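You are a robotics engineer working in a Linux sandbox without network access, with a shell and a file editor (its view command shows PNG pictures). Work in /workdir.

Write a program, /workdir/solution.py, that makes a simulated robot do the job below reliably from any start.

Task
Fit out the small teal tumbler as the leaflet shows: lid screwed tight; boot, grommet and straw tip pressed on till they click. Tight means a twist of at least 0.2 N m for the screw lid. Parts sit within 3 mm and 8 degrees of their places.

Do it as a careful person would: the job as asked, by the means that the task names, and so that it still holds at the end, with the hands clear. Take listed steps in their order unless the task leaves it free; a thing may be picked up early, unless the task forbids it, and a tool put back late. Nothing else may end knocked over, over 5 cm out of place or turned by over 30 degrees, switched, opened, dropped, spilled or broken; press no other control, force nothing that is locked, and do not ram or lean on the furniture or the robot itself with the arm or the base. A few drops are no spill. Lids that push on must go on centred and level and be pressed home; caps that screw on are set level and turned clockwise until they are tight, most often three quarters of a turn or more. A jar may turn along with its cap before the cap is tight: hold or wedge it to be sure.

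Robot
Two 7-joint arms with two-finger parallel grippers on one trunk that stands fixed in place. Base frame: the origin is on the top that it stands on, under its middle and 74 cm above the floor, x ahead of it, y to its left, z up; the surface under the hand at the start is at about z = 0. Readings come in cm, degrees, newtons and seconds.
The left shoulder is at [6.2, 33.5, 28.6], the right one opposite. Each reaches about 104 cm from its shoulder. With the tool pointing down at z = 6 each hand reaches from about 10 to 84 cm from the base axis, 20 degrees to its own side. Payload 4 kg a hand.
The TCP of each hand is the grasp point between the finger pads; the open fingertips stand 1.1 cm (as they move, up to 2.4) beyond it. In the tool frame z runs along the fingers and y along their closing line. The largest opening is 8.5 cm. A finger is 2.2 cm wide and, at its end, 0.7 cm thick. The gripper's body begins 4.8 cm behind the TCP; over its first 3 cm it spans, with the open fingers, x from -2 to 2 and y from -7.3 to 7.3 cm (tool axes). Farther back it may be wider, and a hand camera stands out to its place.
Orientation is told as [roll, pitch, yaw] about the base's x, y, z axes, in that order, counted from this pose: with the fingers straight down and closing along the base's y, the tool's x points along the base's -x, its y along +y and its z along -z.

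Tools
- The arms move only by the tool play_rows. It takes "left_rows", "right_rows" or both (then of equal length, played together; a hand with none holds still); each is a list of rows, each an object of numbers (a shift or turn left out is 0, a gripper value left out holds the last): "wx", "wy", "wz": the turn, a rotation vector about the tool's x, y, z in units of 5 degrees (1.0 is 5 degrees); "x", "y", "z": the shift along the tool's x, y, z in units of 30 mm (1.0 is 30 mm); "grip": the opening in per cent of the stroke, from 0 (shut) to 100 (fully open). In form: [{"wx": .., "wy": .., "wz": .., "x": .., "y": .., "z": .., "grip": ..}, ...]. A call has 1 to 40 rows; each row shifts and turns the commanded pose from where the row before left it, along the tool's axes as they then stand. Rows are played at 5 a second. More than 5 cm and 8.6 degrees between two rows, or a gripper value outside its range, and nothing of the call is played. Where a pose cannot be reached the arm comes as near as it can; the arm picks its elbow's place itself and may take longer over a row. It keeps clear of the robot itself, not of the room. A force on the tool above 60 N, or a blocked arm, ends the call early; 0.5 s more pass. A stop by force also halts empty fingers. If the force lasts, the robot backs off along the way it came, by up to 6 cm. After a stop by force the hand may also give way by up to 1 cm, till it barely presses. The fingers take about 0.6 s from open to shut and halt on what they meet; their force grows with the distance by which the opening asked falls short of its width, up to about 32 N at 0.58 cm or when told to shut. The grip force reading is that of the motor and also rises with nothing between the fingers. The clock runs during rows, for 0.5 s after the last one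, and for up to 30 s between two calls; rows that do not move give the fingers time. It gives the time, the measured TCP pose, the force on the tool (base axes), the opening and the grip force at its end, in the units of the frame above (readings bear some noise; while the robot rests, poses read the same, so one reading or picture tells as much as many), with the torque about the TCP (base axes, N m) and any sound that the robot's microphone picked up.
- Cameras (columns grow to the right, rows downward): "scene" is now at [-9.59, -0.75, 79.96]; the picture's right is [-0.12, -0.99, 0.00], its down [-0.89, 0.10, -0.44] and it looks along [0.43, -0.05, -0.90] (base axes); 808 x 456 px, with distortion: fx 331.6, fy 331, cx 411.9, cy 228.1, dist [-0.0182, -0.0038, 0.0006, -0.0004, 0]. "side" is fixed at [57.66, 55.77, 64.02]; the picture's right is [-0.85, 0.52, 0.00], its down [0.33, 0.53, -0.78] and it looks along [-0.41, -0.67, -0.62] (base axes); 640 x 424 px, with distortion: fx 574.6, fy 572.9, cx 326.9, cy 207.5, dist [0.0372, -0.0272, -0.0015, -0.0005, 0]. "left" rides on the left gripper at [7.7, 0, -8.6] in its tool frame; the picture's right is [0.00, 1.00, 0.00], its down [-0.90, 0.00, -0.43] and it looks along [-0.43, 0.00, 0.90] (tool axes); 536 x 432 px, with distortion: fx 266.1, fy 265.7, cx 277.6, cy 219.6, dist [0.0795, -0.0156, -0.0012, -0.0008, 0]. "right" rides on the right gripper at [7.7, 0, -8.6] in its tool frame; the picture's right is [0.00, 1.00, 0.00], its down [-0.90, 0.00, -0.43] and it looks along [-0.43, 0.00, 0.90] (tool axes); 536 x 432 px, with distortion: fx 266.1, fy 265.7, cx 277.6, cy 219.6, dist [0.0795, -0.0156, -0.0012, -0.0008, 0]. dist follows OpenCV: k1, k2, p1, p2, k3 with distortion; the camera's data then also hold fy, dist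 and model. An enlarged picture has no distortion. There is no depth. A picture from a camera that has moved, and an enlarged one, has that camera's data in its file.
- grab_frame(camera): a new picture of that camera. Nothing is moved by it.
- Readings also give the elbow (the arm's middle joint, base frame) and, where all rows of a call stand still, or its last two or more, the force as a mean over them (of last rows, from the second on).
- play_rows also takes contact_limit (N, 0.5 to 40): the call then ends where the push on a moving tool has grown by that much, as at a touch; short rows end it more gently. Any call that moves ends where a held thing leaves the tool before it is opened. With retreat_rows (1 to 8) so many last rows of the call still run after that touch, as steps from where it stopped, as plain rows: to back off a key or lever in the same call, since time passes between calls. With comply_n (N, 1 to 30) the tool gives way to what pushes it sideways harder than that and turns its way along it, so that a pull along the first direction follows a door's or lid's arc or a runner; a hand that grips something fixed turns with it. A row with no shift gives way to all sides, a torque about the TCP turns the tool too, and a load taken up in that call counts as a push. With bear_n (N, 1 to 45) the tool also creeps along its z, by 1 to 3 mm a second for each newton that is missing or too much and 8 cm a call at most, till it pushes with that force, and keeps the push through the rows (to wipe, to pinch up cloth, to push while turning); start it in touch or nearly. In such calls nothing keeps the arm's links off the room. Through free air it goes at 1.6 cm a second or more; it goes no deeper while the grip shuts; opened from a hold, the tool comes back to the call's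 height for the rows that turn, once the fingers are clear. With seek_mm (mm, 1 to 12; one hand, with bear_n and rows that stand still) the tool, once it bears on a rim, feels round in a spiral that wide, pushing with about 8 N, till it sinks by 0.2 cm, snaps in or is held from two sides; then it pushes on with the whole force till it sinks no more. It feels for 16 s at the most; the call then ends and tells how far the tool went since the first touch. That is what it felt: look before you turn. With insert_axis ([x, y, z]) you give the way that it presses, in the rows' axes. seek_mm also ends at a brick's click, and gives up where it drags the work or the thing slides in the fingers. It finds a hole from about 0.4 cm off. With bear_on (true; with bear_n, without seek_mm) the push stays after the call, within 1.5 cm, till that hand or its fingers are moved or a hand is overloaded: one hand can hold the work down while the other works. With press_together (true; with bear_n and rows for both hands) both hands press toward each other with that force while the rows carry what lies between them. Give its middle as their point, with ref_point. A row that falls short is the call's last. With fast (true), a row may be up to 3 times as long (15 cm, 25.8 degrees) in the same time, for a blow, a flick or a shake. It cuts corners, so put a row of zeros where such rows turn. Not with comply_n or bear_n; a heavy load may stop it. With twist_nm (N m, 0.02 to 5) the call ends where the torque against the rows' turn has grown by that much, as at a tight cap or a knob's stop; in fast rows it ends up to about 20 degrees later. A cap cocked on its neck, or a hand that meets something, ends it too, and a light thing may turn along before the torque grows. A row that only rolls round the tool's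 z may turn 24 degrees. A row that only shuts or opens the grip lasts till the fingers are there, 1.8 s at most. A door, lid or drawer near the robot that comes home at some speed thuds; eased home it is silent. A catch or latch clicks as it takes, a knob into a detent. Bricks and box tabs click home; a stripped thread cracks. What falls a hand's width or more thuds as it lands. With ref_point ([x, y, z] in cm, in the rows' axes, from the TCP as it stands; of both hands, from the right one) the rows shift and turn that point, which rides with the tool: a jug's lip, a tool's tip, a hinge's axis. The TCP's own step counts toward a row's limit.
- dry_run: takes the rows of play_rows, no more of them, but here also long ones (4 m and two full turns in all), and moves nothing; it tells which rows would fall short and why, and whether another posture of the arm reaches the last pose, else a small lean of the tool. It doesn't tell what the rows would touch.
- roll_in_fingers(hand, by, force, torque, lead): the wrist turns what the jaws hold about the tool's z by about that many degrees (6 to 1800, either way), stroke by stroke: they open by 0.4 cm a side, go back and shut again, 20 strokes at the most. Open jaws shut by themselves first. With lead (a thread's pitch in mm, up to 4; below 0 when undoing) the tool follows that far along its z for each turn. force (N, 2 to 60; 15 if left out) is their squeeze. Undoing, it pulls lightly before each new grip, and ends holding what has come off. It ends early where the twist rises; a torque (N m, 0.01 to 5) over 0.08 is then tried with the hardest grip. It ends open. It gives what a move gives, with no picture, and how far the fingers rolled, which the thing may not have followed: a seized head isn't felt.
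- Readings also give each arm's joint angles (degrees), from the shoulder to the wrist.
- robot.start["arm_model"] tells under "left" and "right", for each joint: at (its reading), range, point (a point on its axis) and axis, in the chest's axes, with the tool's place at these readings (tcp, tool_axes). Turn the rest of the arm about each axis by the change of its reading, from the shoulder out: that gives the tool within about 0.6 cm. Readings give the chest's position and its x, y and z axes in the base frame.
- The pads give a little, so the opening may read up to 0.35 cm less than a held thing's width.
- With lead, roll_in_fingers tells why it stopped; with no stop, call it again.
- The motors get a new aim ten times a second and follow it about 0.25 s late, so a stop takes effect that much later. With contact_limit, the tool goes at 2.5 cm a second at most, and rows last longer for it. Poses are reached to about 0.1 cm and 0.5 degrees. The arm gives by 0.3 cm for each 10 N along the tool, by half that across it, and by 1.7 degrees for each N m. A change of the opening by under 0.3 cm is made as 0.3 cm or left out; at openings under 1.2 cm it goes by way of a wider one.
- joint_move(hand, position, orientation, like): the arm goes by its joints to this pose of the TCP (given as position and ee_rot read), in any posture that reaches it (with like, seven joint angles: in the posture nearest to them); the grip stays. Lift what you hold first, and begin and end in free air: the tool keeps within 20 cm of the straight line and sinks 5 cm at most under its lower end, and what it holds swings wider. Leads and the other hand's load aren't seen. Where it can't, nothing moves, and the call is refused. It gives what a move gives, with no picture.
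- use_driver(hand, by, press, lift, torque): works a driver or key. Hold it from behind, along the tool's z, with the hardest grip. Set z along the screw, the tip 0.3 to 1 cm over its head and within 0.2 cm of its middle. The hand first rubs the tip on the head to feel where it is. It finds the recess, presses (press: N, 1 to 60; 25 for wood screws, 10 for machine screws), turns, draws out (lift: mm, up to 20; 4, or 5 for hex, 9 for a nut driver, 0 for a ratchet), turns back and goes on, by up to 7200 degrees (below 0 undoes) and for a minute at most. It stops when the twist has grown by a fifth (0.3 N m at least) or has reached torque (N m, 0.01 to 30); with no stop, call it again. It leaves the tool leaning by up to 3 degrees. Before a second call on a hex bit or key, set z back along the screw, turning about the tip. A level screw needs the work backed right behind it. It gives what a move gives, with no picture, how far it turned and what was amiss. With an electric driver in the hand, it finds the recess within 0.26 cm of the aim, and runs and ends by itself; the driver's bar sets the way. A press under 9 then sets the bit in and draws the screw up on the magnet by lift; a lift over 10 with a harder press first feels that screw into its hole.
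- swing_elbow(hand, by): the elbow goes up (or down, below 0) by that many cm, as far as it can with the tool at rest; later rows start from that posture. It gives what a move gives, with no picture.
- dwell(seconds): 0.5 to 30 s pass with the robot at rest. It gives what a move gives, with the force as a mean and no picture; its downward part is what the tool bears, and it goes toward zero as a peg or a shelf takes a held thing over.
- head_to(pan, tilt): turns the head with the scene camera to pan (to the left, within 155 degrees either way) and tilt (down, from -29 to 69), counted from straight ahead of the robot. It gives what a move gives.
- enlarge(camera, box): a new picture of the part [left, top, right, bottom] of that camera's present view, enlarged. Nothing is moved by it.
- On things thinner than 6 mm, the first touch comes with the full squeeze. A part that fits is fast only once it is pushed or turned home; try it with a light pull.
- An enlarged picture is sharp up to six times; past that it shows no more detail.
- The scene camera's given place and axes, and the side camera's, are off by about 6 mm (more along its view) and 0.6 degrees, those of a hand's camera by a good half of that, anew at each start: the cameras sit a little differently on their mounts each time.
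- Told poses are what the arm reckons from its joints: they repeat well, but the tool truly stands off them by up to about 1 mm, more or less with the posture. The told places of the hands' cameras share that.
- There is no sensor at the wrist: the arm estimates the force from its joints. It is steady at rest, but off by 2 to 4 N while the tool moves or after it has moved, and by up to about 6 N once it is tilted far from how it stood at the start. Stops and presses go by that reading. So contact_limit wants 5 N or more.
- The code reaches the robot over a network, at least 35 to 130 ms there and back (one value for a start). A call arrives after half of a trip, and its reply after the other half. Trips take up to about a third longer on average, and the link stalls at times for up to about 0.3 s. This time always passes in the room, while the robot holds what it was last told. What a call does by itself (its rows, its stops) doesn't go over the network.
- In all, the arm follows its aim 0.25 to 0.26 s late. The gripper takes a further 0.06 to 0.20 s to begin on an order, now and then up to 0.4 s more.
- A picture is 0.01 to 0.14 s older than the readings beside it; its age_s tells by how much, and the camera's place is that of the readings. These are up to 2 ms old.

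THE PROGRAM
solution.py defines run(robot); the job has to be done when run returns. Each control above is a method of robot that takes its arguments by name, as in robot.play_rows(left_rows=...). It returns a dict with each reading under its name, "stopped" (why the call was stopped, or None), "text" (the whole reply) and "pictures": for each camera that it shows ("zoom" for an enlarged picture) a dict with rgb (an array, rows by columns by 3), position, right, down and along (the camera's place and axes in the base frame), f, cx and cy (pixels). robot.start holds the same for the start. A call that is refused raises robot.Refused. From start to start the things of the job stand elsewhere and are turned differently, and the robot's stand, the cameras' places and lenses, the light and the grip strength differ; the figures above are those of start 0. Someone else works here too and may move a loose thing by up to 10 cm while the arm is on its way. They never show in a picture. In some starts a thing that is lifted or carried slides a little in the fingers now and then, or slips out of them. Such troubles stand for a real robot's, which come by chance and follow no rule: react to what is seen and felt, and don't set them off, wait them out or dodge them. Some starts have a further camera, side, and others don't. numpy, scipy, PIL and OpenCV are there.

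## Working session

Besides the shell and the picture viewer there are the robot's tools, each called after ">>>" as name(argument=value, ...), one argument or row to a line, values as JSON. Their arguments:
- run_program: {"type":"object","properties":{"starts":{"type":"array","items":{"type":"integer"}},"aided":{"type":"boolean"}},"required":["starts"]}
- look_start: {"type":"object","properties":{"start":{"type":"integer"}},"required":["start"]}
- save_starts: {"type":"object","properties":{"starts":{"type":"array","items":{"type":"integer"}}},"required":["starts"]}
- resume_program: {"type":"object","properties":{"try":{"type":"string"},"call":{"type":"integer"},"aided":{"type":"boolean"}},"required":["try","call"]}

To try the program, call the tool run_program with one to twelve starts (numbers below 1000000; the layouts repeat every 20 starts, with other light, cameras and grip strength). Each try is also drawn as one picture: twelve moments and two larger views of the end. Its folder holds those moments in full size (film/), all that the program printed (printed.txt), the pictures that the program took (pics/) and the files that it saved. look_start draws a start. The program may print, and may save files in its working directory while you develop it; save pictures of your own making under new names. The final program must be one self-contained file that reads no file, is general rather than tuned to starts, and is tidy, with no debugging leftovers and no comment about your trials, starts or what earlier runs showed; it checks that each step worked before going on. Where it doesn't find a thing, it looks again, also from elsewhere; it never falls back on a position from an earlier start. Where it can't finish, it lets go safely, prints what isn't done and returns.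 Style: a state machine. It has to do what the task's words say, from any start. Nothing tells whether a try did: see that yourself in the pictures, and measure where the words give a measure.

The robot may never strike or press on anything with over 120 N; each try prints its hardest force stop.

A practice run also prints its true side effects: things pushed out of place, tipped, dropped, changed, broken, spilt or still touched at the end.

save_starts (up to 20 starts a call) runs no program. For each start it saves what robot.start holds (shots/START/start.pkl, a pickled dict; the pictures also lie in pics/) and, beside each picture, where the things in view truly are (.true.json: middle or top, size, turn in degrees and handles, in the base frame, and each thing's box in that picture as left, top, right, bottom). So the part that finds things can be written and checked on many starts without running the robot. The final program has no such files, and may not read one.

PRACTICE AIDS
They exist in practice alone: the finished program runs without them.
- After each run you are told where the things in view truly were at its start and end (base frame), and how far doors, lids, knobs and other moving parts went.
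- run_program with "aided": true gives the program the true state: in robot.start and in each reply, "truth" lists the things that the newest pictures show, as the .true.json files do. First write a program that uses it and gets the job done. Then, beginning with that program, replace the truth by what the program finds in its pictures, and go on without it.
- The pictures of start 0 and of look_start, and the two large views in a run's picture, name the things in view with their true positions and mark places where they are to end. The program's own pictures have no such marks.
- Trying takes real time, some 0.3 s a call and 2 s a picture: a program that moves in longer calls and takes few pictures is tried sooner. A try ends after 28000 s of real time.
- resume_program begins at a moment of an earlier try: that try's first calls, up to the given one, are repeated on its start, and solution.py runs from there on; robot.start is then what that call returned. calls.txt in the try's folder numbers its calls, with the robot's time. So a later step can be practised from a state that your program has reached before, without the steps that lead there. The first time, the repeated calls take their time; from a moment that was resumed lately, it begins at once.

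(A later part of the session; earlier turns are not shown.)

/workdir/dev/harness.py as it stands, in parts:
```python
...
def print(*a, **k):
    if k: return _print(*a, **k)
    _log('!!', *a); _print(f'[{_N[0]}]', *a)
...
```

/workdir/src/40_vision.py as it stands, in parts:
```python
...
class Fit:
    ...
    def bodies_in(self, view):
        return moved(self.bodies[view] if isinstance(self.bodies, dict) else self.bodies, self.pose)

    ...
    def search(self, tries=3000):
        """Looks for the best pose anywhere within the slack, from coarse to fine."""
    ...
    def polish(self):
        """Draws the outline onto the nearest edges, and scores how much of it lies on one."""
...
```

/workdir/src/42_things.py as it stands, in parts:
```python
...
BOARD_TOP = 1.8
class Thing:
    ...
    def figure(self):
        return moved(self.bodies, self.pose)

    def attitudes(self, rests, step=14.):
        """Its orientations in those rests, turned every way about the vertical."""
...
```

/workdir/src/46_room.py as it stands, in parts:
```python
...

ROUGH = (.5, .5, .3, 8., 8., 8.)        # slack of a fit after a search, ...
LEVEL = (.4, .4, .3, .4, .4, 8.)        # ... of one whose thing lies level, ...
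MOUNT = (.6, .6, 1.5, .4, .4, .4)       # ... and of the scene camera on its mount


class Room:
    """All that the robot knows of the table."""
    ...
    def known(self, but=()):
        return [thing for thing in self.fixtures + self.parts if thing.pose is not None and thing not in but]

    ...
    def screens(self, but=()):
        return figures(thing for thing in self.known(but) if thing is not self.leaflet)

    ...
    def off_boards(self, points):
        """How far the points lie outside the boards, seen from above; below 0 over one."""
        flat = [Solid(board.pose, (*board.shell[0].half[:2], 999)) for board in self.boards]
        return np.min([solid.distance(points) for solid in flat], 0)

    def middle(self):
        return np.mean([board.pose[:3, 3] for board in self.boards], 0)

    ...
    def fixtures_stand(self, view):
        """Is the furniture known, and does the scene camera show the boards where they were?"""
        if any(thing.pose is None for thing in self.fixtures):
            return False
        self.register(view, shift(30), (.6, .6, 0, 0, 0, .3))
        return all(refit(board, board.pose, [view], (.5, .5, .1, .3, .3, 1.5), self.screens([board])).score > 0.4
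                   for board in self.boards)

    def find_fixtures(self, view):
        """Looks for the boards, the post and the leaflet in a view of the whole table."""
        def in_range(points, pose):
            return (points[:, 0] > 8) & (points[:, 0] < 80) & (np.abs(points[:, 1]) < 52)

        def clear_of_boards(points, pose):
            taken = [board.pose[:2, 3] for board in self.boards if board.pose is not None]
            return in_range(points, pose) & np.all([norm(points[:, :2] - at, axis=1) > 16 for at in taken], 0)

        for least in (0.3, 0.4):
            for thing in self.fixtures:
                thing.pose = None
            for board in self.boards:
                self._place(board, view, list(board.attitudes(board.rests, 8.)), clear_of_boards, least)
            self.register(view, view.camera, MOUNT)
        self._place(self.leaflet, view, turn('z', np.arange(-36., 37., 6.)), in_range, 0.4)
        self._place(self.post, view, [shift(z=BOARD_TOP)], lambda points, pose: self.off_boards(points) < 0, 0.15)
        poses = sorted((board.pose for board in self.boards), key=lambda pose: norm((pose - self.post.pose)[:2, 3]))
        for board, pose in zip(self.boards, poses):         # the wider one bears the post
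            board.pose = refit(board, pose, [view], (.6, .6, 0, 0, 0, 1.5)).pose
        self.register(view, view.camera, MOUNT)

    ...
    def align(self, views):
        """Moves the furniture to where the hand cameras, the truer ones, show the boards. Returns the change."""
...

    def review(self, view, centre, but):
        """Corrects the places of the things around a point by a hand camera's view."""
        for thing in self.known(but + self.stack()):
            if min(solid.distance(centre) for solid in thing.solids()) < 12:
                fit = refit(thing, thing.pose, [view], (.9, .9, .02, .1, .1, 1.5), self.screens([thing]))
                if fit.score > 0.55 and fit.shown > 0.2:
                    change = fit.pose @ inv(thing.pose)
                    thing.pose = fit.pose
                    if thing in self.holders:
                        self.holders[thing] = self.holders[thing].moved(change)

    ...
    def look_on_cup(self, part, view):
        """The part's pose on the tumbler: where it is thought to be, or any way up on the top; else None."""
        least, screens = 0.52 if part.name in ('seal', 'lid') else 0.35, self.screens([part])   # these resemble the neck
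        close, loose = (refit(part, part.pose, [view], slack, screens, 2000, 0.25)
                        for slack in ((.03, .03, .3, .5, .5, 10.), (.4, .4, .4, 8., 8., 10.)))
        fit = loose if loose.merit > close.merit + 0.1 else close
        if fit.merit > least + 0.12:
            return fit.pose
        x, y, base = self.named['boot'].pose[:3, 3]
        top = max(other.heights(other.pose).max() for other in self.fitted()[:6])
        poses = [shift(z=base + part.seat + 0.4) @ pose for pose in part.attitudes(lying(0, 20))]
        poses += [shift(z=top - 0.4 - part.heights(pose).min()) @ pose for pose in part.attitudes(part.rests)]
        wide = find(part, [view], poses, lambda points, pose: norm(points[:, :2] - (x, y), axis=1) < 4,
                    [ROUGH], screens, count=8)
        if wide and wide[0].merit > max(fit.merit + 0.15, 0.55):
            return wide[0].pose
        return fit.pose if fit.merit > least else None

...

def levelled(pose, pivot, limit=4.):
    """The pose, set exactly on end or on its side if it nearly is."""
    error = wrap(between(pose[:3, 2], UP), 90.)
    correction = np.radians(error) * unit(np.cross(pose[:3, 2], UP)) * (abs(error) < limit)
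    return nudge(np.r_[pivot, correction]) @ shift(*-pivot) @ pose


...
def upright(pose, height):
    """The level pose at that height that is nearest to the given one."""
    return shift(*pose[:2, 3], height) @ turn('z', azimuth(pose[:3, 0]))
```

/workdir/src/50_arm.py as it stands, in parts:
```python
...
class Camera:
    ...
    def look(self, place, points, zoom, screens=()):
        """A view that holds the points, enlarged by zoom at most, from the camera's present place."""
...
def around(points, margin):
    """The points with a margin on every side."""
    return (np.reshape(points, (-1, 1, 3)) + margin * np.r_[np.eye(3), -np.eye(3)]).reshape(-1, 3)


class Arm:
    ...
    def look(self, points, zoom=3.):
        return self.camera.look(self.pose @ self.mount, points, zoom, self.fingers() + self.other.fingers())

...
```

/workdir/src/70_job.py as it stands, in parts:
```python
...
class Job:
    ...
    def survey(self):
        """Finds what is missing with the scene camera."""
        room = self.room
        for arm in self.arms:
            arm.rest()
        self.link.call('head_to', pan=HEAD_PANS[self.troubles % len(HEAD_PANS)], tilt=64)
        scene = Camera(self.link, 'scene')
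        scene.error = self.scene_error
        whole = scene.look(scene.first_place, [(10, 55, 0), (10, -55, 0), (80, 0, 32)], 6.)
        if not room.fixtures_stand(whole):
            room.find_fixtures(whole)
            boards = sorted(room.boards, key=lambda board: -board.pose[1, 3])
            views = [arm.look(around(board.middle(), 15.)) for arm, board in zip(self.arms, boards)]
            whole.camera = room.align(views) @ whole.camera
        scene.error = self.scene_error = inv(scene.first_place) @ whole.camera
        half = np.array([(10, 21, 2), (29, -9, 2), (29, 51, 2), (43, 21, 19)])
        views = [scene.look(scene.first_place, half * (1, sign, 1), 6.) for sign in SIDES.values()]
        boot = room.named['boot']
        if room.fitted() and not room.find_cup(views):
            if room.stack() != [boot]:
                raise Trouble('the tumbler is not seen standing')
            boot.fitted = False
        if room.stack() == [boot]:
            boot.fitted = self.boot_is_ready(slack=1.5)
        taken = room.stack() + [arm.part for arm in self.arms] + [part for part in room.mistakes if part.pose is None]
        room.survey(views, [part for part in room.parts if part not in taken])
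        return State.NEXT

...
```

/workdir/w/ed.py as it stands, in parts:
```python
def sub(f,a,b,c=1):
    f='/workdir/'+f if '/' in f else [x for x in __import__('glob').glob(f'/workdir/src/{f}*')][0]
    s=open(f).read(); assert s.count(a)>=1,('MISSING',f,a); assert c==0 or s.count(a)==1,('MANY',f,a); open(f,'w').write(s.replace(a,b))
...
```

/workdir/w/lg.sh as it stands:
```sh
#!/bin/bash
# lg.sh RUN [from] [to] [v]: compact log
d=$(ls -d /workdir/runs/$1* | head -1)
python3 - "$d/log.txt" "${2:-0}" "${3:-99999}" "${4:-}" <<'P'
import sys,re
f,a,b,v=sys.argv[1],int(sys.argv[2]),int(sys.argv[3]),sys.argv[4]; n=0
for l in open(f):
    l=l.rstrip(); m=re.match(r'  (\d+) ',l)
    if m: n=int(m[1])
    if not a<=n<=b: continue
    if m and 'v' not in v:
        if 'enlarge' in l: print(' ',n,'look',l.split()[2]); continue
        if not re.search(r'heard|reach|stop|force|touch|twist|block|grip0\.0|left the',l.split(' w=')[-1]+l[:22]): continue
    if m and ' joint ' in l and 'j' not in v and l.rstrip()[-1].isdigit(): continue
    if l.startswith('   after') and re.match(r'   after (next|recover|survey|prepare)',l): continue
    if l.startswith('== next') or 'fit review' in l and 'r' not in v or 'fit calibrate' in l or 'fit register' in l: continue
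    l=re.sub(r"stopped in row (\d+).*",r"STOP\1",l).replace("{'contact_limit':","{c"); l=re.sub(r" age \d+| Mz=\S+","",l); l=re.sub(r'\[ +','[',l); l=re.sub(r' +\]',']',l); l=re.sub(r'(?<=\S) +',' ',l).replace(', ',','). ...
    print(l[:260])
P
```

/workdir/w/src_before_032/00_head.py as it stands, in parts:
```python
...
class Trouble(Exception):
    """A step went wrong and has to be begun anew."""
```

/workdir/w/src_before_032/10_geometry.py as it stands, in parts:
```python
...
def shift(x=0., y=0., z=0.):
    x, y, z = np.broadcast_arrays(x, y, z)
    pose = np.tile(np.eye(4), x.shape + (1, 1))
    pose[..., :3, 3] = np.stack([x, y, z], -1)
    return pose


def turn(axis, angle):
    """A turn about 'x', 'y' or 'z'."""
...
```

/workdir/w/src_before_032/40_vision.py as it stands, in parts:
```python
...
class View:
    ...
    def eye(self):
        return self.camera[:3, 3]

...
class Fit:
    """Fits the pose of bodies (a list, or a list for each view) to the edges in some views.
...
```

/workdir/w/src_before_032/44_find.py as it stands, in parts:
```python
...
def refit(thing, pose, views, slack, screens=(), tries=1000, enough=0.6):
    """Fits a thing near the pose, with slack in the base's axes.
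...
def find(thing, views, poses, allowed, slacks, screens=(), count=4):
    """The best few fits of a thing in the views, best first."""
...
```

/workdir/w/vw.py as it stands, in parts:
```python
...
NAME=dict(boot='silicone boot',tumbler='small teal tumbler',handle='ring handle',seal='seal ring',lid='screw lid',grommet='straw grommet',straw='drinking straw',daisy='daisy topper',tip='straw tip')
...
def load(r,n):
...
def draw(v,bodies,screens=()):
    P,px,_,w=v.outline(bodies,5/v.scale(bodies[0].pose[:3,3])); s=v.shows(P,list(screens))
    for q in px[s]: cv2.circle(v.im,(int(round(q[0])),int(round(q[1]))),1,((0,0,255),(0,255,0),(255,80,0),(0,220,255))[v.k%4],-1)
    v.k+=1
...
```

View /workdir/w/m.png

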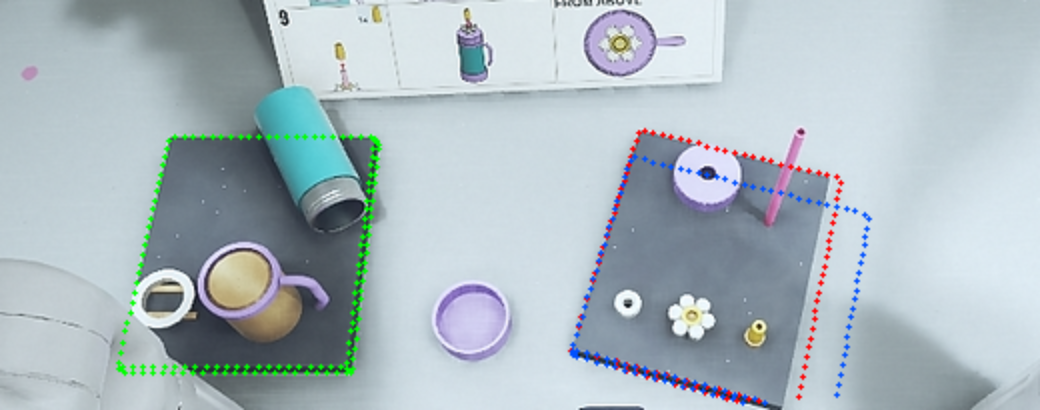

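```bash
cd /workdir; cp -r src w/src_before_040; cat w/ed.py; python3 - <<'P'
exec(open('w/ed.py').read())
s=open('src/46_room.py').read()
a=s.index('    def find_fixtures(self, view):'); b=s.index('    def review(self')
new='''    def find_boards(self, view):
        """Looks for the boards and the post in a view of the whole table."""
        def clear_of_boards(points, pose):
            taken = [board.pose[:2, 3] for board in self.boards if board.pose is not None]
            return in_range(points, pose) & np.all([norm(points[:, :2] - at, axis=1) > 16 for at in taken], 0)

        for thing in self.fixtures:
            thing.pose = None
        for board in self.boards:
            self._place(board, view, list(board.attitudes(board.rests, 8.)), clear_of_boards, 0.3)
        self._place_post(view)
        poses = sorted((board.pose for board in self.boards), key=lambda pose: norm((pose - self.post.pose)[:2, 3]))
        for board, pose in zip(self.boards, poses):         # the wider one bears the post
            board.pose = refit(board, pose, [view], (.6, .6, 0, 0, 0, 1.5)).pose

    def measure_board(self, board, view):
        """Corrects a board's place by the view of a hand camera, which is truer than the scene camera."""
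        fit = refit(board, board.pose, [view], (1.5, 1.5, 0, 0, 0, 1.5), self.post.figure(), 3000)
        if fit.score < 0.3:
            raise Trouble('a board is not where it was seen')
        board.pose = fit.pose

    def complete(self, view):
        """Corrects the scene camera's place by the measured boards, and finds the other furniture."""
        self.post.pose = None
        self.register(view, view.camera, MOUNT)
        self._place_post(view)
        self._place(self.leaflet, view, turn('z', np.arange(-36., 37., 6.)), in_range, 0.4)

    def _place_post(self, view):
        self._place(self.post, view, [shift(z=BOARD_TOP)], lambda points, pose: self.off_boards(points) < 0, 0.15)

    def _place(self, thing, view, poses, allowed, least):
        fits = find(thing, [view], poses, allowed, [(1., 1., .1, .3, .3, 5.)], count=3)
        if not fits or fits[0].merit < least:
            raise Trouble(f'the {thing.name} is not in sight')
        thing.pose = upright(fits[0].pose, poses[0][2, 3])

    def register(self, view, axes, slack):
        """Corrects the scene camera's place by the things whose places are known."""
        fit = Fit(self.screens(), np.eye(4), [view], axes, slack).search().polish()
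        view.camera = inv(fit.pose) @ view.camera

'''
s=s[:a]+new+s[b:]
s=s.replace('''def levelled(pose''','''def in_range(points, _):
    """Which points lie where furniture may stand."""
    return (points[:, 0] > 8) & (points[:, 0] < 80) & (np.abs(points[:, 1]) < 52)


def levelled(pose''')
open('src/46_room.py','w').write(s)
sub('70','''            room.find_fixtures(whole)
            boards = sorted(room.boards, key=lambda board: -board.pose[1, 3])
            views = [arm.look(around(board.middle(), 15.)) for arm, board in zip(self.arms, boards)]
            whole.camera = room.align(views) @ whole.camera
''','''            room.find_boards(whole)
            for arm, board in zip(self.arms, sorted(room.boards, key=lambda board: -board.pose[1, 3])):
                room.measure_board(board, arm.look(around(board.middle(), 15.)))
            room.complete(whole)
''')
P
cat > w/f2.py <<'P'
exec(open('/workdir/w/vw.py').read())
import re
for d in sorted(sum((glob.glob(f'/workdir/runs/{r}*') for r in sys.argv[1:]),[])):
    r=os.path.basename(d); L=open(d+'/log.txt').read()
    m=re.search(r'(\d+) enlarge scene.*\n(?:.*\n)*?  (\d+) enlarge left.*\n  (\d+) enlarge right.*\n     fit align.*\n  (\d+) enlarge scene.*\n  (\d+) enlarge scene',L)
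    if not m: continue
    ids=[int(x) for x in m.groups()]
    if ids[0]!=ids[1]-1: ids[0]=ids[1]-1
    (w,_,D),(l,_,_),(rr,_,_),(h1,_,D1),(h2,_,_)=[load(r,i) for i in ids]
    room=Room(); T=D['truth']; told=w.camera.copy()
    def berr():
        return ' '.join(str(b.pose[:2,3]-T[n]['centre'][:2]) if n in T else '?' for b,n in zip(room.boards,('cup parts board','lid parts board')))
    try:
        room.find_boards(w); e0=berr(); sc=[]
        for v,b in zip((l,rr),sorted(room.boards,key=lambda b:-b.pose[1,3])):
            sc.append(round(refit(b,b.pose,[v],(1.5,1.5,0,0,0,1.5),room.post.figure(),3000).score,2)); room.measure_board(b,v)
        e1=berr(); room.complete(w)
    except Trouble as t: print(r,'TROUBLE',t,sc); continue
    out=[]
    for cam in (told,h1.camera.copy(),w.camera):
        E=[]
        for v in (h1,h2):
            v.camera=cam
        for p in room.parts:
            t=T.get(NAME[p.name])
            if not t or t['tilt']!=0 or p.name in('straw',): continue
            pose=shift(*t['centre'])@turn('z',t['yaw'])@shift(*-p.centre)
            if p.name=='handle': continue
            f=max((refit(p,pose,[v],(1.8,1.8,0,0,0,0),tries=2000) for v in (h1,h2)),key=lambda f:f.merit)
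            if f.merit>.45: E.append(norm(f.step[:2]))
        out.append(f'{np.median(E):.2f}/{np.max(E):.2f}' if E else '-')
    print(r,e0,'->',e1,sc,'parts told/old/new',*out,'leaf',room.leaflet.middle()[:2]-T['tumbler leaflet']['centre'][:2] if 'tumbler leaflet' in T else '',flush=True)
P
(python3 w/f2.py 039 > w/o1.txt &  python3 w/f2.py 037 036 035 > w/o2.txt; wait); cat w/o1.txt w/o2.txt
```

```text
def sub(f,a,b,c=1):
    f='/workdir/'+f if '/' in f else [x for x in __import__('glob').glob(f'/workdir/src/{f}*')][0]
    s=open(f).read(); assert s.count(a)>=1,('MISSING',f,a); assert c==0 or s.count(a)==1,('MANY',f,a); open(f,'w').write(s.replace(a,b))
def cut(f,a,b,new):
    import glob; f=glob.glob(f'/workdir/src/{f}*')[0]; s=open(f).read(); i=s.index(a); j=s.index(b,i) if b else len(s); open(f,'w').write(s[:i]+new+s[j:])
039_start412 [-0.24 -1.29] [-0.09 -0.78] -> [ 0.18 -0.03] [ 0.3  -0.08] [np.float64(0.66), np.float64(0.74)] parts told/old/new 0.79/1.41 0.26/0.46 0.26/0.31 leaf [-1.87  0.08]
039_start413 ? [0.03 1.75] -> ? [ 0.25 -0.04] [np.float64(0.78), np.float64(0.81)] parts told/old/new 1.62/1.69 0.28/0.32 0.31/0.33 leaf [-1.8  -0.04]
039_start414 [-0.19 -0.13] [0.28 0.06] -> [ 0.18 -0.02] [0.23 0.01] [np.float64(0.65), np.float64(0.79)] parts told/old/new 0.14/0.32 2.53/3.77 3.05/3.95 leaf [-2.64 -1.93]
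039_start415 [1.05 0.39] [0.87 0.34] -> [0.36 0.08] [ 0.3  -0.01] [np.float64(0.89), np.float64(0.87)] parts told/old/new 0.97/1.08 0.26/0.29 0.31/0.32 leaf [-1.88  0.06]
039_start416 [ 0.7  -1.08] [ 0.47 -0.58] -> [ 0.31 -0.03] [0.24 0.03] [np.float64(0.85), np.float64(0.89)] parts told/old/new 0.86/1.37 0.22/0.39 0.21/0.27 leaf [-1.85 -0.03]
039_start417 ? [-1.15  1.37] -> ? [ 0.27 -0.13] [np.float64(0.73), np.float64(0.93)] parts told/old/new 1.72/1.88 0.20/0.26 0.21/0.27 leaf [-2.   -0.04]
039_start418 [ 0.15 -0.83] [-0.39 -0.7 ] -> [ 0.38 -0.11] [0.5  0.19] [np.float64(0.77), np.float64(0.74)] parts told/old/new 0.83/0.91 0.49/0.63 0.36/0.43 leaf [-1.72  0.17]
039_start419 [-0.67  1.37] [-0.4   0.35] -> [ 0.29 -0.09] [ 0.31 -0.03] [np.float64(0.63), np.float64(0.92)] parts told/old/new 0.59/1.49 0.21/0.28 0.29/0.34 leaf [-1.8  -0.32]
039_start422 ? [-0.32 -0.18] -> ? [ 0.42 -0.02] [np.float64(0.73), np.float64(0.88)] parts told/old/new 0.52/0.72 0.27/0.30 0.26/0.31 leaf [-1.92  0.09]
039_start423 [-0.39 -0.63] [-0.26 -0.29] -> [ 0.04 -0.11] [ 0.4  -0.01] [np.float64(0.68), np.float64(0.65)] parts told/old/new 0.56/0.76 0.12/0.16 0.29/0.43 leaf [-1.9   0.23]
039_start425 [-0.04  1.37] [-0.29  1.33] -> [ 0.09 -0.08] [ 0.4  -0.01] [np.float64(0.86), np.float64(0.74)] parts told/old/new 1.34/1.47 0.30/0.42 0.31/0.43 leaf [-1.87  0.02]
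039_start428 [-0.29  0.3 ] [0.25 0.09] -> [0.17 0.03] [0.01 0.09] [np.float64(0.84), np.float64(0.81)] parts told/old/new 0.33/0.50 0.08/0.14 0.09/0.12 leaf [-2.   -0.19]
037_start400 [-0.57  0.3 ] [-0.66  0.42] -> [0.56 0.1 ] [ 0.3  -0.05] [np.float64(0.53), np.float64(0.83)] parts told/old/new 0.84/0.91 0.19/0.27 0.26/0.55 leaf [-1.71 -0.09]
037_start401 [0.06 0.64] [0.2  0.53] -> [ 0.41 -0.02] [ 0.12 -0.02] [np.float64(0.73), np.float64(0.76)] parts told/old/new 0.54/0.62 0.16/0.39 0.15/0.34 leaf [-1.84 -0.14]
037_start402 [ 1.1  -0.28] [ 0.44 -0.72] -> [0.58 0.05] [ 0.32 -0.1 ] [np.float64(0.79), np.float64(0.89)] parts told/old/new 0.77/1.26 0.34/0.70 0.33/0.67 leaf [-1.75 -0.06]
037_start403 ? ? -> ? ? [np.float64(0.7), np.float64(0.66)] parts told/old/new 1.15/1.17 0.20/0.21 0.20/0.24 leaf [-1.87 -0.06]
037_start404 [ 1.25 -0.13] [ 1.45 -0.55] -> [0.58 0.15] [0.08 0.03] [np.float64(0.88), np.float64(0.88)] parts told/old/new 1.49/1.63 0.22/0.66 0.21/0.62 leaf [-1.77 -0.14]
037_start405 [0.56 1.4 ] [0.71 1.4 ] -> [ 0.12 -0.03] [ 0.23 -0.04] [np.float64(0.86), np.float64(0.75)] parts told/old/new 1.47/1.59 0.17/0.24 0.22/0.29 leaf [-1.92 -0.08]
037_start406 [ 0.69 -0.17] [ 0.85 -0.16] -> [-0.04  0.02] [ 0.23 -0.19] [np.float64(0.72), np.float64(0.91)] parts told/old/new 0.79/0.92 0.23/0.30 0.20/0.35 leaf [-1.94  0.11]
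037_start407 ? [ 0.37 -1.37] -> ? [ 0.27 -0.06] [np.float64(0.8), np.float64(0.95)] parts told/old/new 1.37/1.46 0.18/0.24 0.18/0.24 leaf [-1.95  0.27]
037_start408 [ 0.49 -0.01] [0.8  0.08] -> [ 0.16 -0.03] [ 0.22 -0.07] [np.float64(0.81), np.float64(0.82)] parts told/old/new 0.75/0.80 0.21/0.34 0.20/0.23 leaf [-1.87 -0.15]
037_start409 [0.84 0.51] [0.45 0.23] -> [ 0.51 -0.14] [ 0.13 -0.09] [np.float64(0.8), np.float64(0.9)] parts told/old/new 0.45/1.10 0.20/0.49 0.24/0.55 leaf [-1.7 -0.4]
037_start410 [-0.94  0.64] [-0.58  0.94] -> [ 0.09 -0.11] [0.39 0.06] [np.float64(0.84), np.float64(0.75)] parts told/old/new 1.10/1.21 0.11/0.29 0.22/0.24 leaf [-1.86 -0.07]
037_start411 [0.15 0.8 ] ? -> [ 0.12 -0.07] ? [np.float64(0.67), np.float64(0.72)] parts told/old/new 0.69/0.91 0.20/0.27 0.19/0.25 leaf [-1.97  0.06]
```

```bash
cd /workdir; cat > w/f3.py <<'P'
exec(open('/workdir/w/vw.py').read())
r='039_start414'
(w,_,D),(l,_,_),(rr,_,_)=[load(r,i) for i in (24,25,26)]
room=Room(); room.find_boards(w)
for v,b in zip((l,rr),sorted(room.boards,key=lambda b:-b.pose[1,3])): room.measure_board(b,v)
room.post.pose=None
print(w.camera, w.size)
f=Fit(room.screens(),np.eye(4),[w],w.camera,MOUNT); draw(w,f.bodies_in(w)); f.polish(); print('polish only',f.score,f.step)
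f=Fit(room.screens(),np.eye(4),[w],w.camera,MOUNT).search(); print(f.step); draw(w,f.bodies_in(w)); f.polish(); print(f.score,f.step)
e=w.im.copy()*0
for q in w.edge_pixels.astype(int): e[q[1],q[0]]=255
cv2.imwrite('w/m.png',np.vstack([cv2.resize(i[290:,100:620],None,fx=2,fy=2) for i in (w.im,e)]))
P
python3 w/f3.py
```

```text
[[ 0.   -0.9   0.44 -9.55]
 [-1.   -0.    0.    0.01]
 [ 0.   -0.44 -0.9  79.96]
 [ 0.    0.    0.    1.  ]] [808 455]
polish only 0.7118985214921918 [ 0.21 -0.03  0.38 -0.   -0.   -0.01]
[-1.61  0.46 -0.57 -0.01 -0.01  0.01]
0.1874871523683119 [ 0.05  1.67 -2.    0.01 -0.03  0.01]
```

View /workdir/w/m.png

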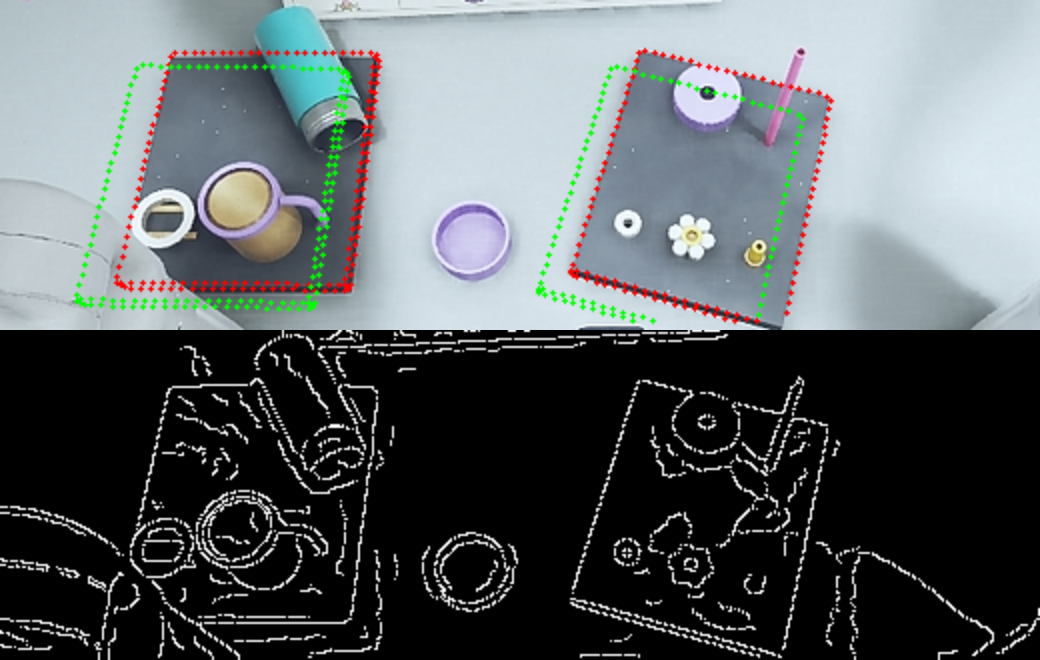

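```bash
cd /workdir; python3 - <<'P'
exec(open('w/ed.py').read())
sub('46','''ROUGH = (.5, .5, .3, 8., 8., 8.)        # slack of a fit after a search, ...
LEVEL = (.4, .4, .3, .4, .4, 8.)        # ... of one whose thing lies level, ...
MOUNT = (.6, .6, 1.5, .4, .4, .4)       # ... and of the scene camera on its mount
''','''ROUGH = (.5, .5, .3, 8., 8., 8.)        # slack of a fit after a search, ...
LEVEL = (.4, .4, .3, .4, .4, 8.)        # ... and of one whose thing lies level
''')
sub('46','self.register(view, view.camera, MOUNT)','self.register(view, (1.1, 1.1, 1.2, .4, .4, .4))')
sub('46','self.register(view, shift(30), (.6, .6, 0, 0, 0, .3))','self.register(view, (.6, .6, 0, 0, 0, .3))')
sub('46','def register(self, view, axes, slack):','def register(self, view, slack):')
sub('46','[view], axes, slack).search().polish()\n        view.camera','[view], shift(*self.middle()), slack).search().polish()\n        view.camera')
P
(python3 w/f2.py 039 032 > w/o1.txt &  python3 w/f2.py 037 036 035 034 033 031 > w/o2.txt; wait); cat w/o1.txt w/o2.txt | sed 's/np.float64//g' | awk '{$1=$1};1' | sed 's/.*start\([0-9]*\).*\] \[(/\1 [(/'
```

```text
328 [(0.81), (0.82)] parts told/old/new 2.11/2.18 0.17/0.28 0.25/0.28 leaf [-1.85 -0.16]
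334 [(0.64), (0.79)] parts told/old/new 1.59/1.77 1.14/1.24 0.20/0.31 leaf [-1.86 -0.07]
342 [(0.7), (0.91)] parts told/old/new 1.15/1.35 0.15/0.39 0.19/0.41 leaf [-1.91 -0.1 ]
351 [(0.67), (0.72)] parts told/old/new 0.76/1.01 0.32/0.37 0.22/0.32 leaf [-1.85 0.1 ]
412 [(0.66), (0.74)] parts told/old/new 0.79/1.41 0.26/0.46 0.27/0.36 leaf [-1.89 0.08]
413 [(0.78), (0.81)] parts told/old/new 1.62/1.69 0.28/0.32 0.29/0.34 leaf [-1.81 -0.04]
414 [(0.65), (0.79)] parts told/old/new 0.14/0.32 2.53/3.77 0.17/0.20 leaf [-1.88 -0.16]
415 [(0.89), (0.87)] parts told/old/new 0.97/1.08 0.26/0.29 0.28/0.33 leaf [-1.88 0.05]
416 [(0.85), (0.89)] parts told/old/new 0.86/1.37 0.22/0.39 0.20/0.26 leaf [-1.85 -0.03]
417 [(0.73), (0.93)] parts told/old/new 1.72/1.88 0.20/0.26 0.25/0.35 leaf [-2.04 -0.02]
418 [(0.77), (0.74)] parts told/old/new 0.83/0.91 0.49/0.63 0.36/0.43 leaf [-1.74 0.14]
419 [(0.63), (0.92)] parts told/old/new 0.59/1.49 0.21/0.28 0.32/0.38 leaf [-1.81 -0.31]
422 [(0.73), (0.88)] parts told/old/new 0.52/0.72 0.27/0.30 0.29/0.31 leaf [-1.93 0.11]
423 [(0.68), (0.65)] parts told/old/new 0.56/0.76 0.12/0.16 0.29/0.45 leaf [-1.91 0.21]
425 [(0.86), (0.74)] parts told/old/new 1.34/1.47 0.30/0.42 0.30/0.42 leaf [-1.87 -0. ]
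428 [(0.84), (0.81)] parts told/old/new 0.33/0.50 0.08/0.14 0.06/0.09 leaf [-2.01 -0.15]
334 [(0.63), (0.79)] parts told/old/new 1.59/1.77 0.16/0.24 0.21/0.26 leaf [-1.88 -0.02]
343 [(0.69), (0.65)] parts told/old/new 0.85/0.94 0.15/0.18 0.20/0.26 leaf [-1.9 -0.04]
345 [(0.89), (0.74)] parts told/old/new 1.49/1.68 0.28/0.41 0.22/0.36 leaf [-1.9 -0.13]
351 [(0.67), (0.7)] parts told/old/new 0.76/1.01 0.35/0.46 0.27/0.42 leaf [-1.84 0.13]
400 [(0.53), (0.83)] parts told/old/new 0.84/0.91 0.19/0.27 0.27/0.55 leaf [-1.72 -0.07]
401 [(0.73), (0.76)] parts told/old/new 0.54/0.62 0.16/0.39 0.15/0.32 leaf [-1.83 -0.11]
402 [(0.79), (0.89)] parts told/old/new 0.77/1.26 0.34/0.70 0.32/0.67 leaf [-1.71 -0.09]
037_start403 ? ? -> ? ? [(0.7), (0.66)] parts told/old/new 1.15/1.17 0.20/0.21 0.17/0.19 leaf [-1.86 -0.09]
404 [(0.88), (0.88)] parts told/old/new 1.49/1.63 0.22/0.66 0.21/0.53 leaf [-1.75 -0.12]
405 [(0.86), (0.75)] parts told/old/new 1.47/1.59 0.17/0.24 0.21/0.29 leaf [-1.91 -0.08]
406 [(0.72), (0.91)] parts told/old/new 0.79/0.92 0.23/0.30 0.22/0.36 leaf [-1.93 0.1 ]
407 [(0.8), (0.95)] parts told/old/new 1.37/1.46 0.18/0.24 0.18/0.25 leaf [-1.98 0.27]
408 [(0.81), (0.82)] parts told/old/new 0.75/0.80 0.21/0.34 0.22/0.23 leaf [-1.88 -0.13]
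409 [(0.8), (0.9)] parts told/old/new 0.45/1.10 0.20/0.49 0.23/0.55 leaf [-1.7 -0.39]
410 [(0.84), (0.75)] parts told/old/new 1.10/1.21 0.11/0.29 0.23/0.29 leaf [-1.9 -0.04]
037_start411 [0.15 0.8 ] ? -> [ 0.12 -0.07] ? [(0.67), (0.72)] parts told/old/new 0.69/0.91 0.20/0.27 0.19/0.25 leaf [-1.97 0.06]
```

```bash
cd /workdir; python3 - <<'P'
exec(open('w/ed.py').read())
sub('46',"least, screens = 0.52 if part.name in ('seal', 'lid') else 0.35, self.screens([part])   # these resemble the neck","least = 0.57 if part.name in ('seal', 'lid') else 0.35      # these two resemble the bare neck\n        screens = self.screens([part])")
P
w/lg.sh 039_start417 70 125 v | cut -c1-200
```

```text
  70 l n7 t=117.0 p=[29.4,-2.04,14.45] r=[0.1,0.1,-15.0] F=[-1.6,-0.1,3.0] w=5.25 T[29.5,-2.0,7.5]/1 {c 6.0}
  71 l n10 t=119.2 p=[29.43,-2.12,13.83] r=[0.1,0.0,-15.0] F=[0.0,-1.0,3.3] w=5.25 T[29.5,-2.1,6.9]/1 {c 6.0} STOP8
  72 l n6 t=120.3 p=[29.42,-2.07,13.82] r=[0.0,-0.1,-14.7] F=[0.0,-0.2,3.6] w=5.25 T[29.5,-2.1,6.9]/1 {c 6.0} STOP3
  73 l n2 t=121.3 p=[29.43,-2.09,13.81] r=[0.0,-0.2,-14.7] F=[0.2,-0.2,5.2] w=5.25 T[29.5,-2.1,6.9]/1
  74 l n2 t=122.2 p=[29.43,-2.1,13.8] r=[0.0,-0.2,-14.7] F=[-0.1,-0.2,6.8] w=5.25 T[29.6,-2.1,6.9]/1
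  75 l n2 t=123.2 p=[29.44,-2.13,13.79] r=[0.1,-0.2,-14.7] F=[-0.9,0.8,11.3] w=5.25 T[29.6,-2.1,6.9]/1
  76 l n2 t=124.1 p=[29.46,-2.12,13.78] r=[0.0,-0.3,-14.7] F=[-0.9,0.2,13.1] w=5.25 T[29.6,-2.1,6.9]/1
  77 l n2 t=125.1 p=[29.48,-2.13,13.78] r=[-0.1,-0.3,-14.7] F=[-1.0,0.5,14.9] w=5.25 T[29.6,-2.1,6.8]/1
  78 l n2 t=126.0 p=[29.54,-2.18,13.77] r=[-0.1,-0.4,-14.7] F=[-1.4,1.0,16.5] w=5.25 T[29.6,-2.2,6.8]/1
  79 l n2 t=126.9 p=[29.49,-2.24,13.74] r=[-0.1,-0.5,-14.7] F=[-0.1,0.9,18.2] w=5.25 T[29.6,-2.2,6.8]/1
  80 l n2 t=127.9 p=[29.53,-2.23,13.68] r=[-0.2,-0.6,-14.7] F=[-0.1,0.5,18.7] w=5.25 T[29.6,-2.2,6.8]/1
  81 l n2 t=128.8 p=[29.55,-2.26,13.6] r=[-0.2,-0.6,-14.7] F=[-0.4,0.8,18.9] w=5.25 T[29.6,-2.2,6.8]/1
  82 l n2 t=129.8 p=[29.59,-2.27,13.41] r=[-0.2,-0.6,-14.7] F=[-0.4,1.8,19.5] w=5.25 T[29.7,-2.2,6.8]/1
  83 l n2 t=130.7 p=[29.56,-2.29,13.38] r=[-0.2,-0.7,-14.6] F=[0.3,1.9,20.1] w=5.25 T[29.6,-2.2,6.8]/1
  84 l n2 t=131.6 p=[29.59,-2.33,13.25] r=[-0.2,-0.6,-14.6] F=[-0.2,1.7,19.5] w=5.25 T[29.7,-2.3,6.8]/1
  85 l n2 t=132.6 p=[29.53,-2.22,13.08] r=[-0.3,-0.6,-14.7] F=[-0.1,0.2,19.2] w=5.25 T[29.6,-2.2,6.8]/1
  86 l n2 t=133.5 p=[29.57,-2.24,13.05] r=[-0.2,-0.6,-14.6] F=[0.0,0.5,20.2] w=5.25 T[29.6,-2.2,6.8]/1
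  87 l grip7.4 t=135.5 p=[29.54,-2.2,13.12] r=[-0.2,-0.7,-14.6] F=[-0.3,0.2,2.3] w=7.36 T[29.6,-2.2,6.9]/0
  88 l n6 t=137.2 p=[29.4,-2.04,16.15] r=[-0.3,-0.2,-14.6] F=[0.7,0.9,1.4] w=7.36 T[29.6,-2.2,6.9]/0
   after insert cpu 0.0: tumbler at [29.26 -2.25 7.25] err [-0.34 -0.05 0.35] tilt 0.0/0
== check tumbler [88]
  90 l grip8.5 t=140.0 p=[29.26,-2.26,18.61] r=[0.0,-0.2,0.0] F=[-0.6,-1.1,3.0] w=8.51 T[29.6,-2.2,6.9]/0
  91 enlarge left [187,143,365,287]
     fit cup_shift score 0.84 shown 0.33 step [0.28 -0.12 -0.] [-0. -0. -0.]
     fit <genexpr>:tumbler score 0.75 shown 0.94 step [-0.03 0.01 -0.15] [0.03 -1.24 -0.26]
     fit <genexpr>:tumbler score 0.72 shown 0.97 step [0.06 0.05 -0.18] [0.49 -2.02 0.01]
     look_on_cup tumbler at [29.5 -2.36 7.1] err [-0.1 -0.16 0.2] tilt 1.2/0
   after check cpu 0.8: tumbler at [29.5 -2.36 7.1] err [-0.1 -0.16 0.2] tilt 1.2/0
== press tumbler [91]
  92 l grip4.1 t=141.5 p=[29.26,-2.26,18.6] r=[0.0,-0.2,0.0] F=[-0.7,-1.2,3.0] w=4.16 T[29.6,-2.2,6.9]/0
  94 l n17 t=145.8 p=[29.66,-2.38,15.47] r=[0.0,-0.2,0.1] F=[1.1,-0.1,3.4] w=4.16 T[29.6,-2.2,6.9]/0 {c 6} STOP15
  95 l n2 t=146.8 p=[29.66,-2.39,15.46] r=[0.0,-0.2,0.0] F=[1.2,-0.4,5.5] w=4.16 T[29.6,-2.2,6.9]/0
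  96 l n2 t=147.7 p=[29.67,-2.41,15.45] r=[0.0,-0.2,0.0] F=[1.0,0.1,7.5] w=4.16 T[29.6,-2.2,6.9]/0
  97 l n2 t=148.7 p=[29.62,-2.39,15.44] r=[-0.1,-0.3,0.1] F=[1.3,-0.3,9.3] w=4.16 T[29.6,-2.2,6.9]/0
  98 l n2 t=149.6 p=[29.69,-2.43,15.43] r=[0.0,-0.3,0.0] F=[0.5,0.1,13.4] w=4.19 T[29.6,-2.2,6.9]/0
  99 l n2 t=151.1 p=[29.72,-2.41,15.26] r=[0.1,-0.2,0.0] F=[0.2,-1.2,9.8] w=4.19 T[29.6,-2.0,6.9]/2
  100 l n2 t=152.0 p=[29.63,-2.4,14.78] r=[0.4,0.0,0.0] F=[0.5,-1.8,3.2] w=4.16 T[29.6,-1.9,6.9]/3
  101 l n2 t=152.9 p=[29.64,-2.43,14.78] r=[0.4,0.0,0.0] F=[0.3,-1.6,5.1] w=4.16 T[29.6,-1.9,6.9]/3
  102 l n2 t=153.9 p=[29.64,-2.37,14.71] r=[0.4,0.0,0.0] F=[0.5,-1.8,6.8] w=4.16 T[29.6,-1.9,6.9]/3
  103 l n2 t=154.8 p=[29.64,-2.4,14.69] r=[0.5,0.0,0.0] F=[0.7,-1.4,8.0] w=4.19 T[29.6,-1.9,6.9]/3
  104 l n2 t=155.8 p=[29.63,-2.44,14.69] r=[0.5,0.0,0.0] F=[-0.4,-2.0,10.3] w=4.19 T[29.6,-1.9,6.9]/3
  105 l n2 t=156.7 p=[29.62,-2.43,14.68] r=[0.6,0.0,0.0] F=[-0.5,-1.9,11.8] w=4.19 T[29.6,-1.9,6.9]/3
  106 l n2 t=157.7 p=[29.63,-2.45,14.66] r=[0.7,-0.1,0.0] F=[-0.6,-1.9,16.2] w=4.22 T[29.6,-1.9,6.9]/3
  107 l n2 t=158.6 p=[29.63,-2.45,14.65] r=[0.8,-0.1,0.0] F=[-1.0,-1.9,18.2] w=4.22 T[29.6,-1.9,6.9]/3
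  108 l n2 t=159.6 p=[29.63,-2.47,14.65] r=[0.9,-0.1,0.0] F=[-1.0,-1.7,20.3] w=4.22 T[29.6,-1.9,6.9]/3
  109 l n3 t=160.7 p=[29.62,-2.31,17.66] r=[0.0,0.0,0.0] F=[-2.0,-0.7,1.6] w=4.16 T[29.6,-2.2,6.9]/0
   after press cpu 0.1: tumbler at [29.5 -2.36 7.1] err [-0.1 -0.16 0.2] tilt 1.2/0
!! tumbler: it does not click
== recover tumbler [109]
  110 l grip6.0 t=161.7 p=[29.62,-2.3,17.66] r=[0.0,0.0,0.0] F=[-2.0,-0.7,1.5] w=5.97 T[29.6,-2.2,6.9]/0
  111 r grip8.5 t=162.6 p=[34.01,-44.97,46.96] r=[-0.2,0.0,180.0] F=[-0.5,0.5,-1.6] w=8.51 T[29.6,-2.2,6.9]/0
== survey tumbler [111]
  115 head_to
  116 grab_frame scene
  117 enlarge scene [139,0,684,307]
     fit <genexpr>:board score 0.96 shown 1.00 step [0.04 -0.13 -0.01] [0. 0.06 -0.29]
     fit <genexpr>:board score 0.90 shown 0.99 step [0.13 -0.01 -0.01] [0. 0.03 -0.09]
  118 enlarge scene [170,132,476,304]
  119 enlarge scene [346,132,652,304]
     fit look_for:handle score 0.82 shown 0.96 step [-0. -0. 0.01] [0.01 -0.02 0.02]
     look_for 0.78 handle at [27.63 12.83 6.1] err [-0.17 -0.17 0.2] tilt 1.2/0
     look_for 0.85 seal at [26.79 22.64 2.96] err [-0.11 -0.26 0.06] tilt 0.0/0
     look_for 0.76 lid at [35.29 -24.48 2.79] err [-0.01 -0.08 -0.01] tilt 0.0/0
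     look_for 0.71 grommet at [27.7 -15.3 1.95] err [0. -0.2 -0.05] tilt 1.5/0
     look_for 0.76 straw at [39.82 -23.55 9.17] err [-0.18 -0.05 0.07] tilt 0.1/0
     look_for 0.21 daisy at [29.79 11.33 3.] err [1.29 31.93 -0.2] tilt 0.0/0
     look_for 0.84 tip at [29.3 -26.17 3.87] err [-0. -0.17 -0.03] tilt 0.0/0
     fit settled:seal score 0.87 shown 1.00 step [0. -0. 0.] [0. -0. 0.]
     fit settled:seal score 0.87 shown 1.00 step [0. 0. -0.] [0. -0. 0.]
     fit settled:tip score 0.81 shown 1.00 step [0.01 -0. 0.] [0. -0. -0.]
     fit settled:tip score 0.84 shown 1.00 step [-0. 0. -0.] [0. -0. -0.]
     fit settled:handle score 0.50 shown 1.00 step [-0.26 0.1 -0.] [-0. -0. 0.81]
     fit settled:straw score 0.77 shown 0.90 step [0.01 -0. 0.] [0. 0. -0.]
     fit settled:lid score 0.77 shown 1.00 step [0. -0. 0.] [-0. -0. -0.]
     fit settled:grommet score 0.64 shown 0.86 step [-0. 0.01 -0.] [-0. 0. 0.]
     fit settled:grommet score 0.64 shown 0.83 step [0. 0.01 -0.] [-0. -0. 0.]
     look_for 0.20 daisy at [28.97 -4.95 1.77] err [0.47 15.65 -1.43] tilt 90.0/0
== check tumbler [119]
  123 l grip8.5 t=210.9 p=[29.77,-2.36,18.5] r=[-0.1,-0.1,120.1] F=[-0.2,0.3,3.1] w=8.51 T[29.6,-2.2,6.9]/0
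  124 enlarge left [183,145,361,289]
     fit cup_shift score 0.89 shown 0.39 step [-0.07 0.1 -0.] [0. 0. 0.]
     fit <genexpr>:tumbler score 0.69 shown 0.94 step [0.05 -0.04 -0.] [0.9 1.71 8.02]
     fit <genexpr>:tumbler score 0.71 shown 0.96 step [0.06 0.03 0.01] [1.73 1.86 0.05]
     look_on_cup tumbler at [29.64 -2.31 7.1] err [0.04 -0.11 0.2] tilt 1.1/0
   after check cpu 1.8: tumbler at [29.64 -2.31 7.1] err [0.04 -0.11 0.2] tilt 1.1/0
== press tumbler [124]
  125 l grip4.1 t=213.5 p=[29.77,-2.36,18.5] r=[-0.1,-0.1,120.1] F=[-0.1,0.3,3.1] w=4.09 T[29.6,-2.2,6.9]/0
```

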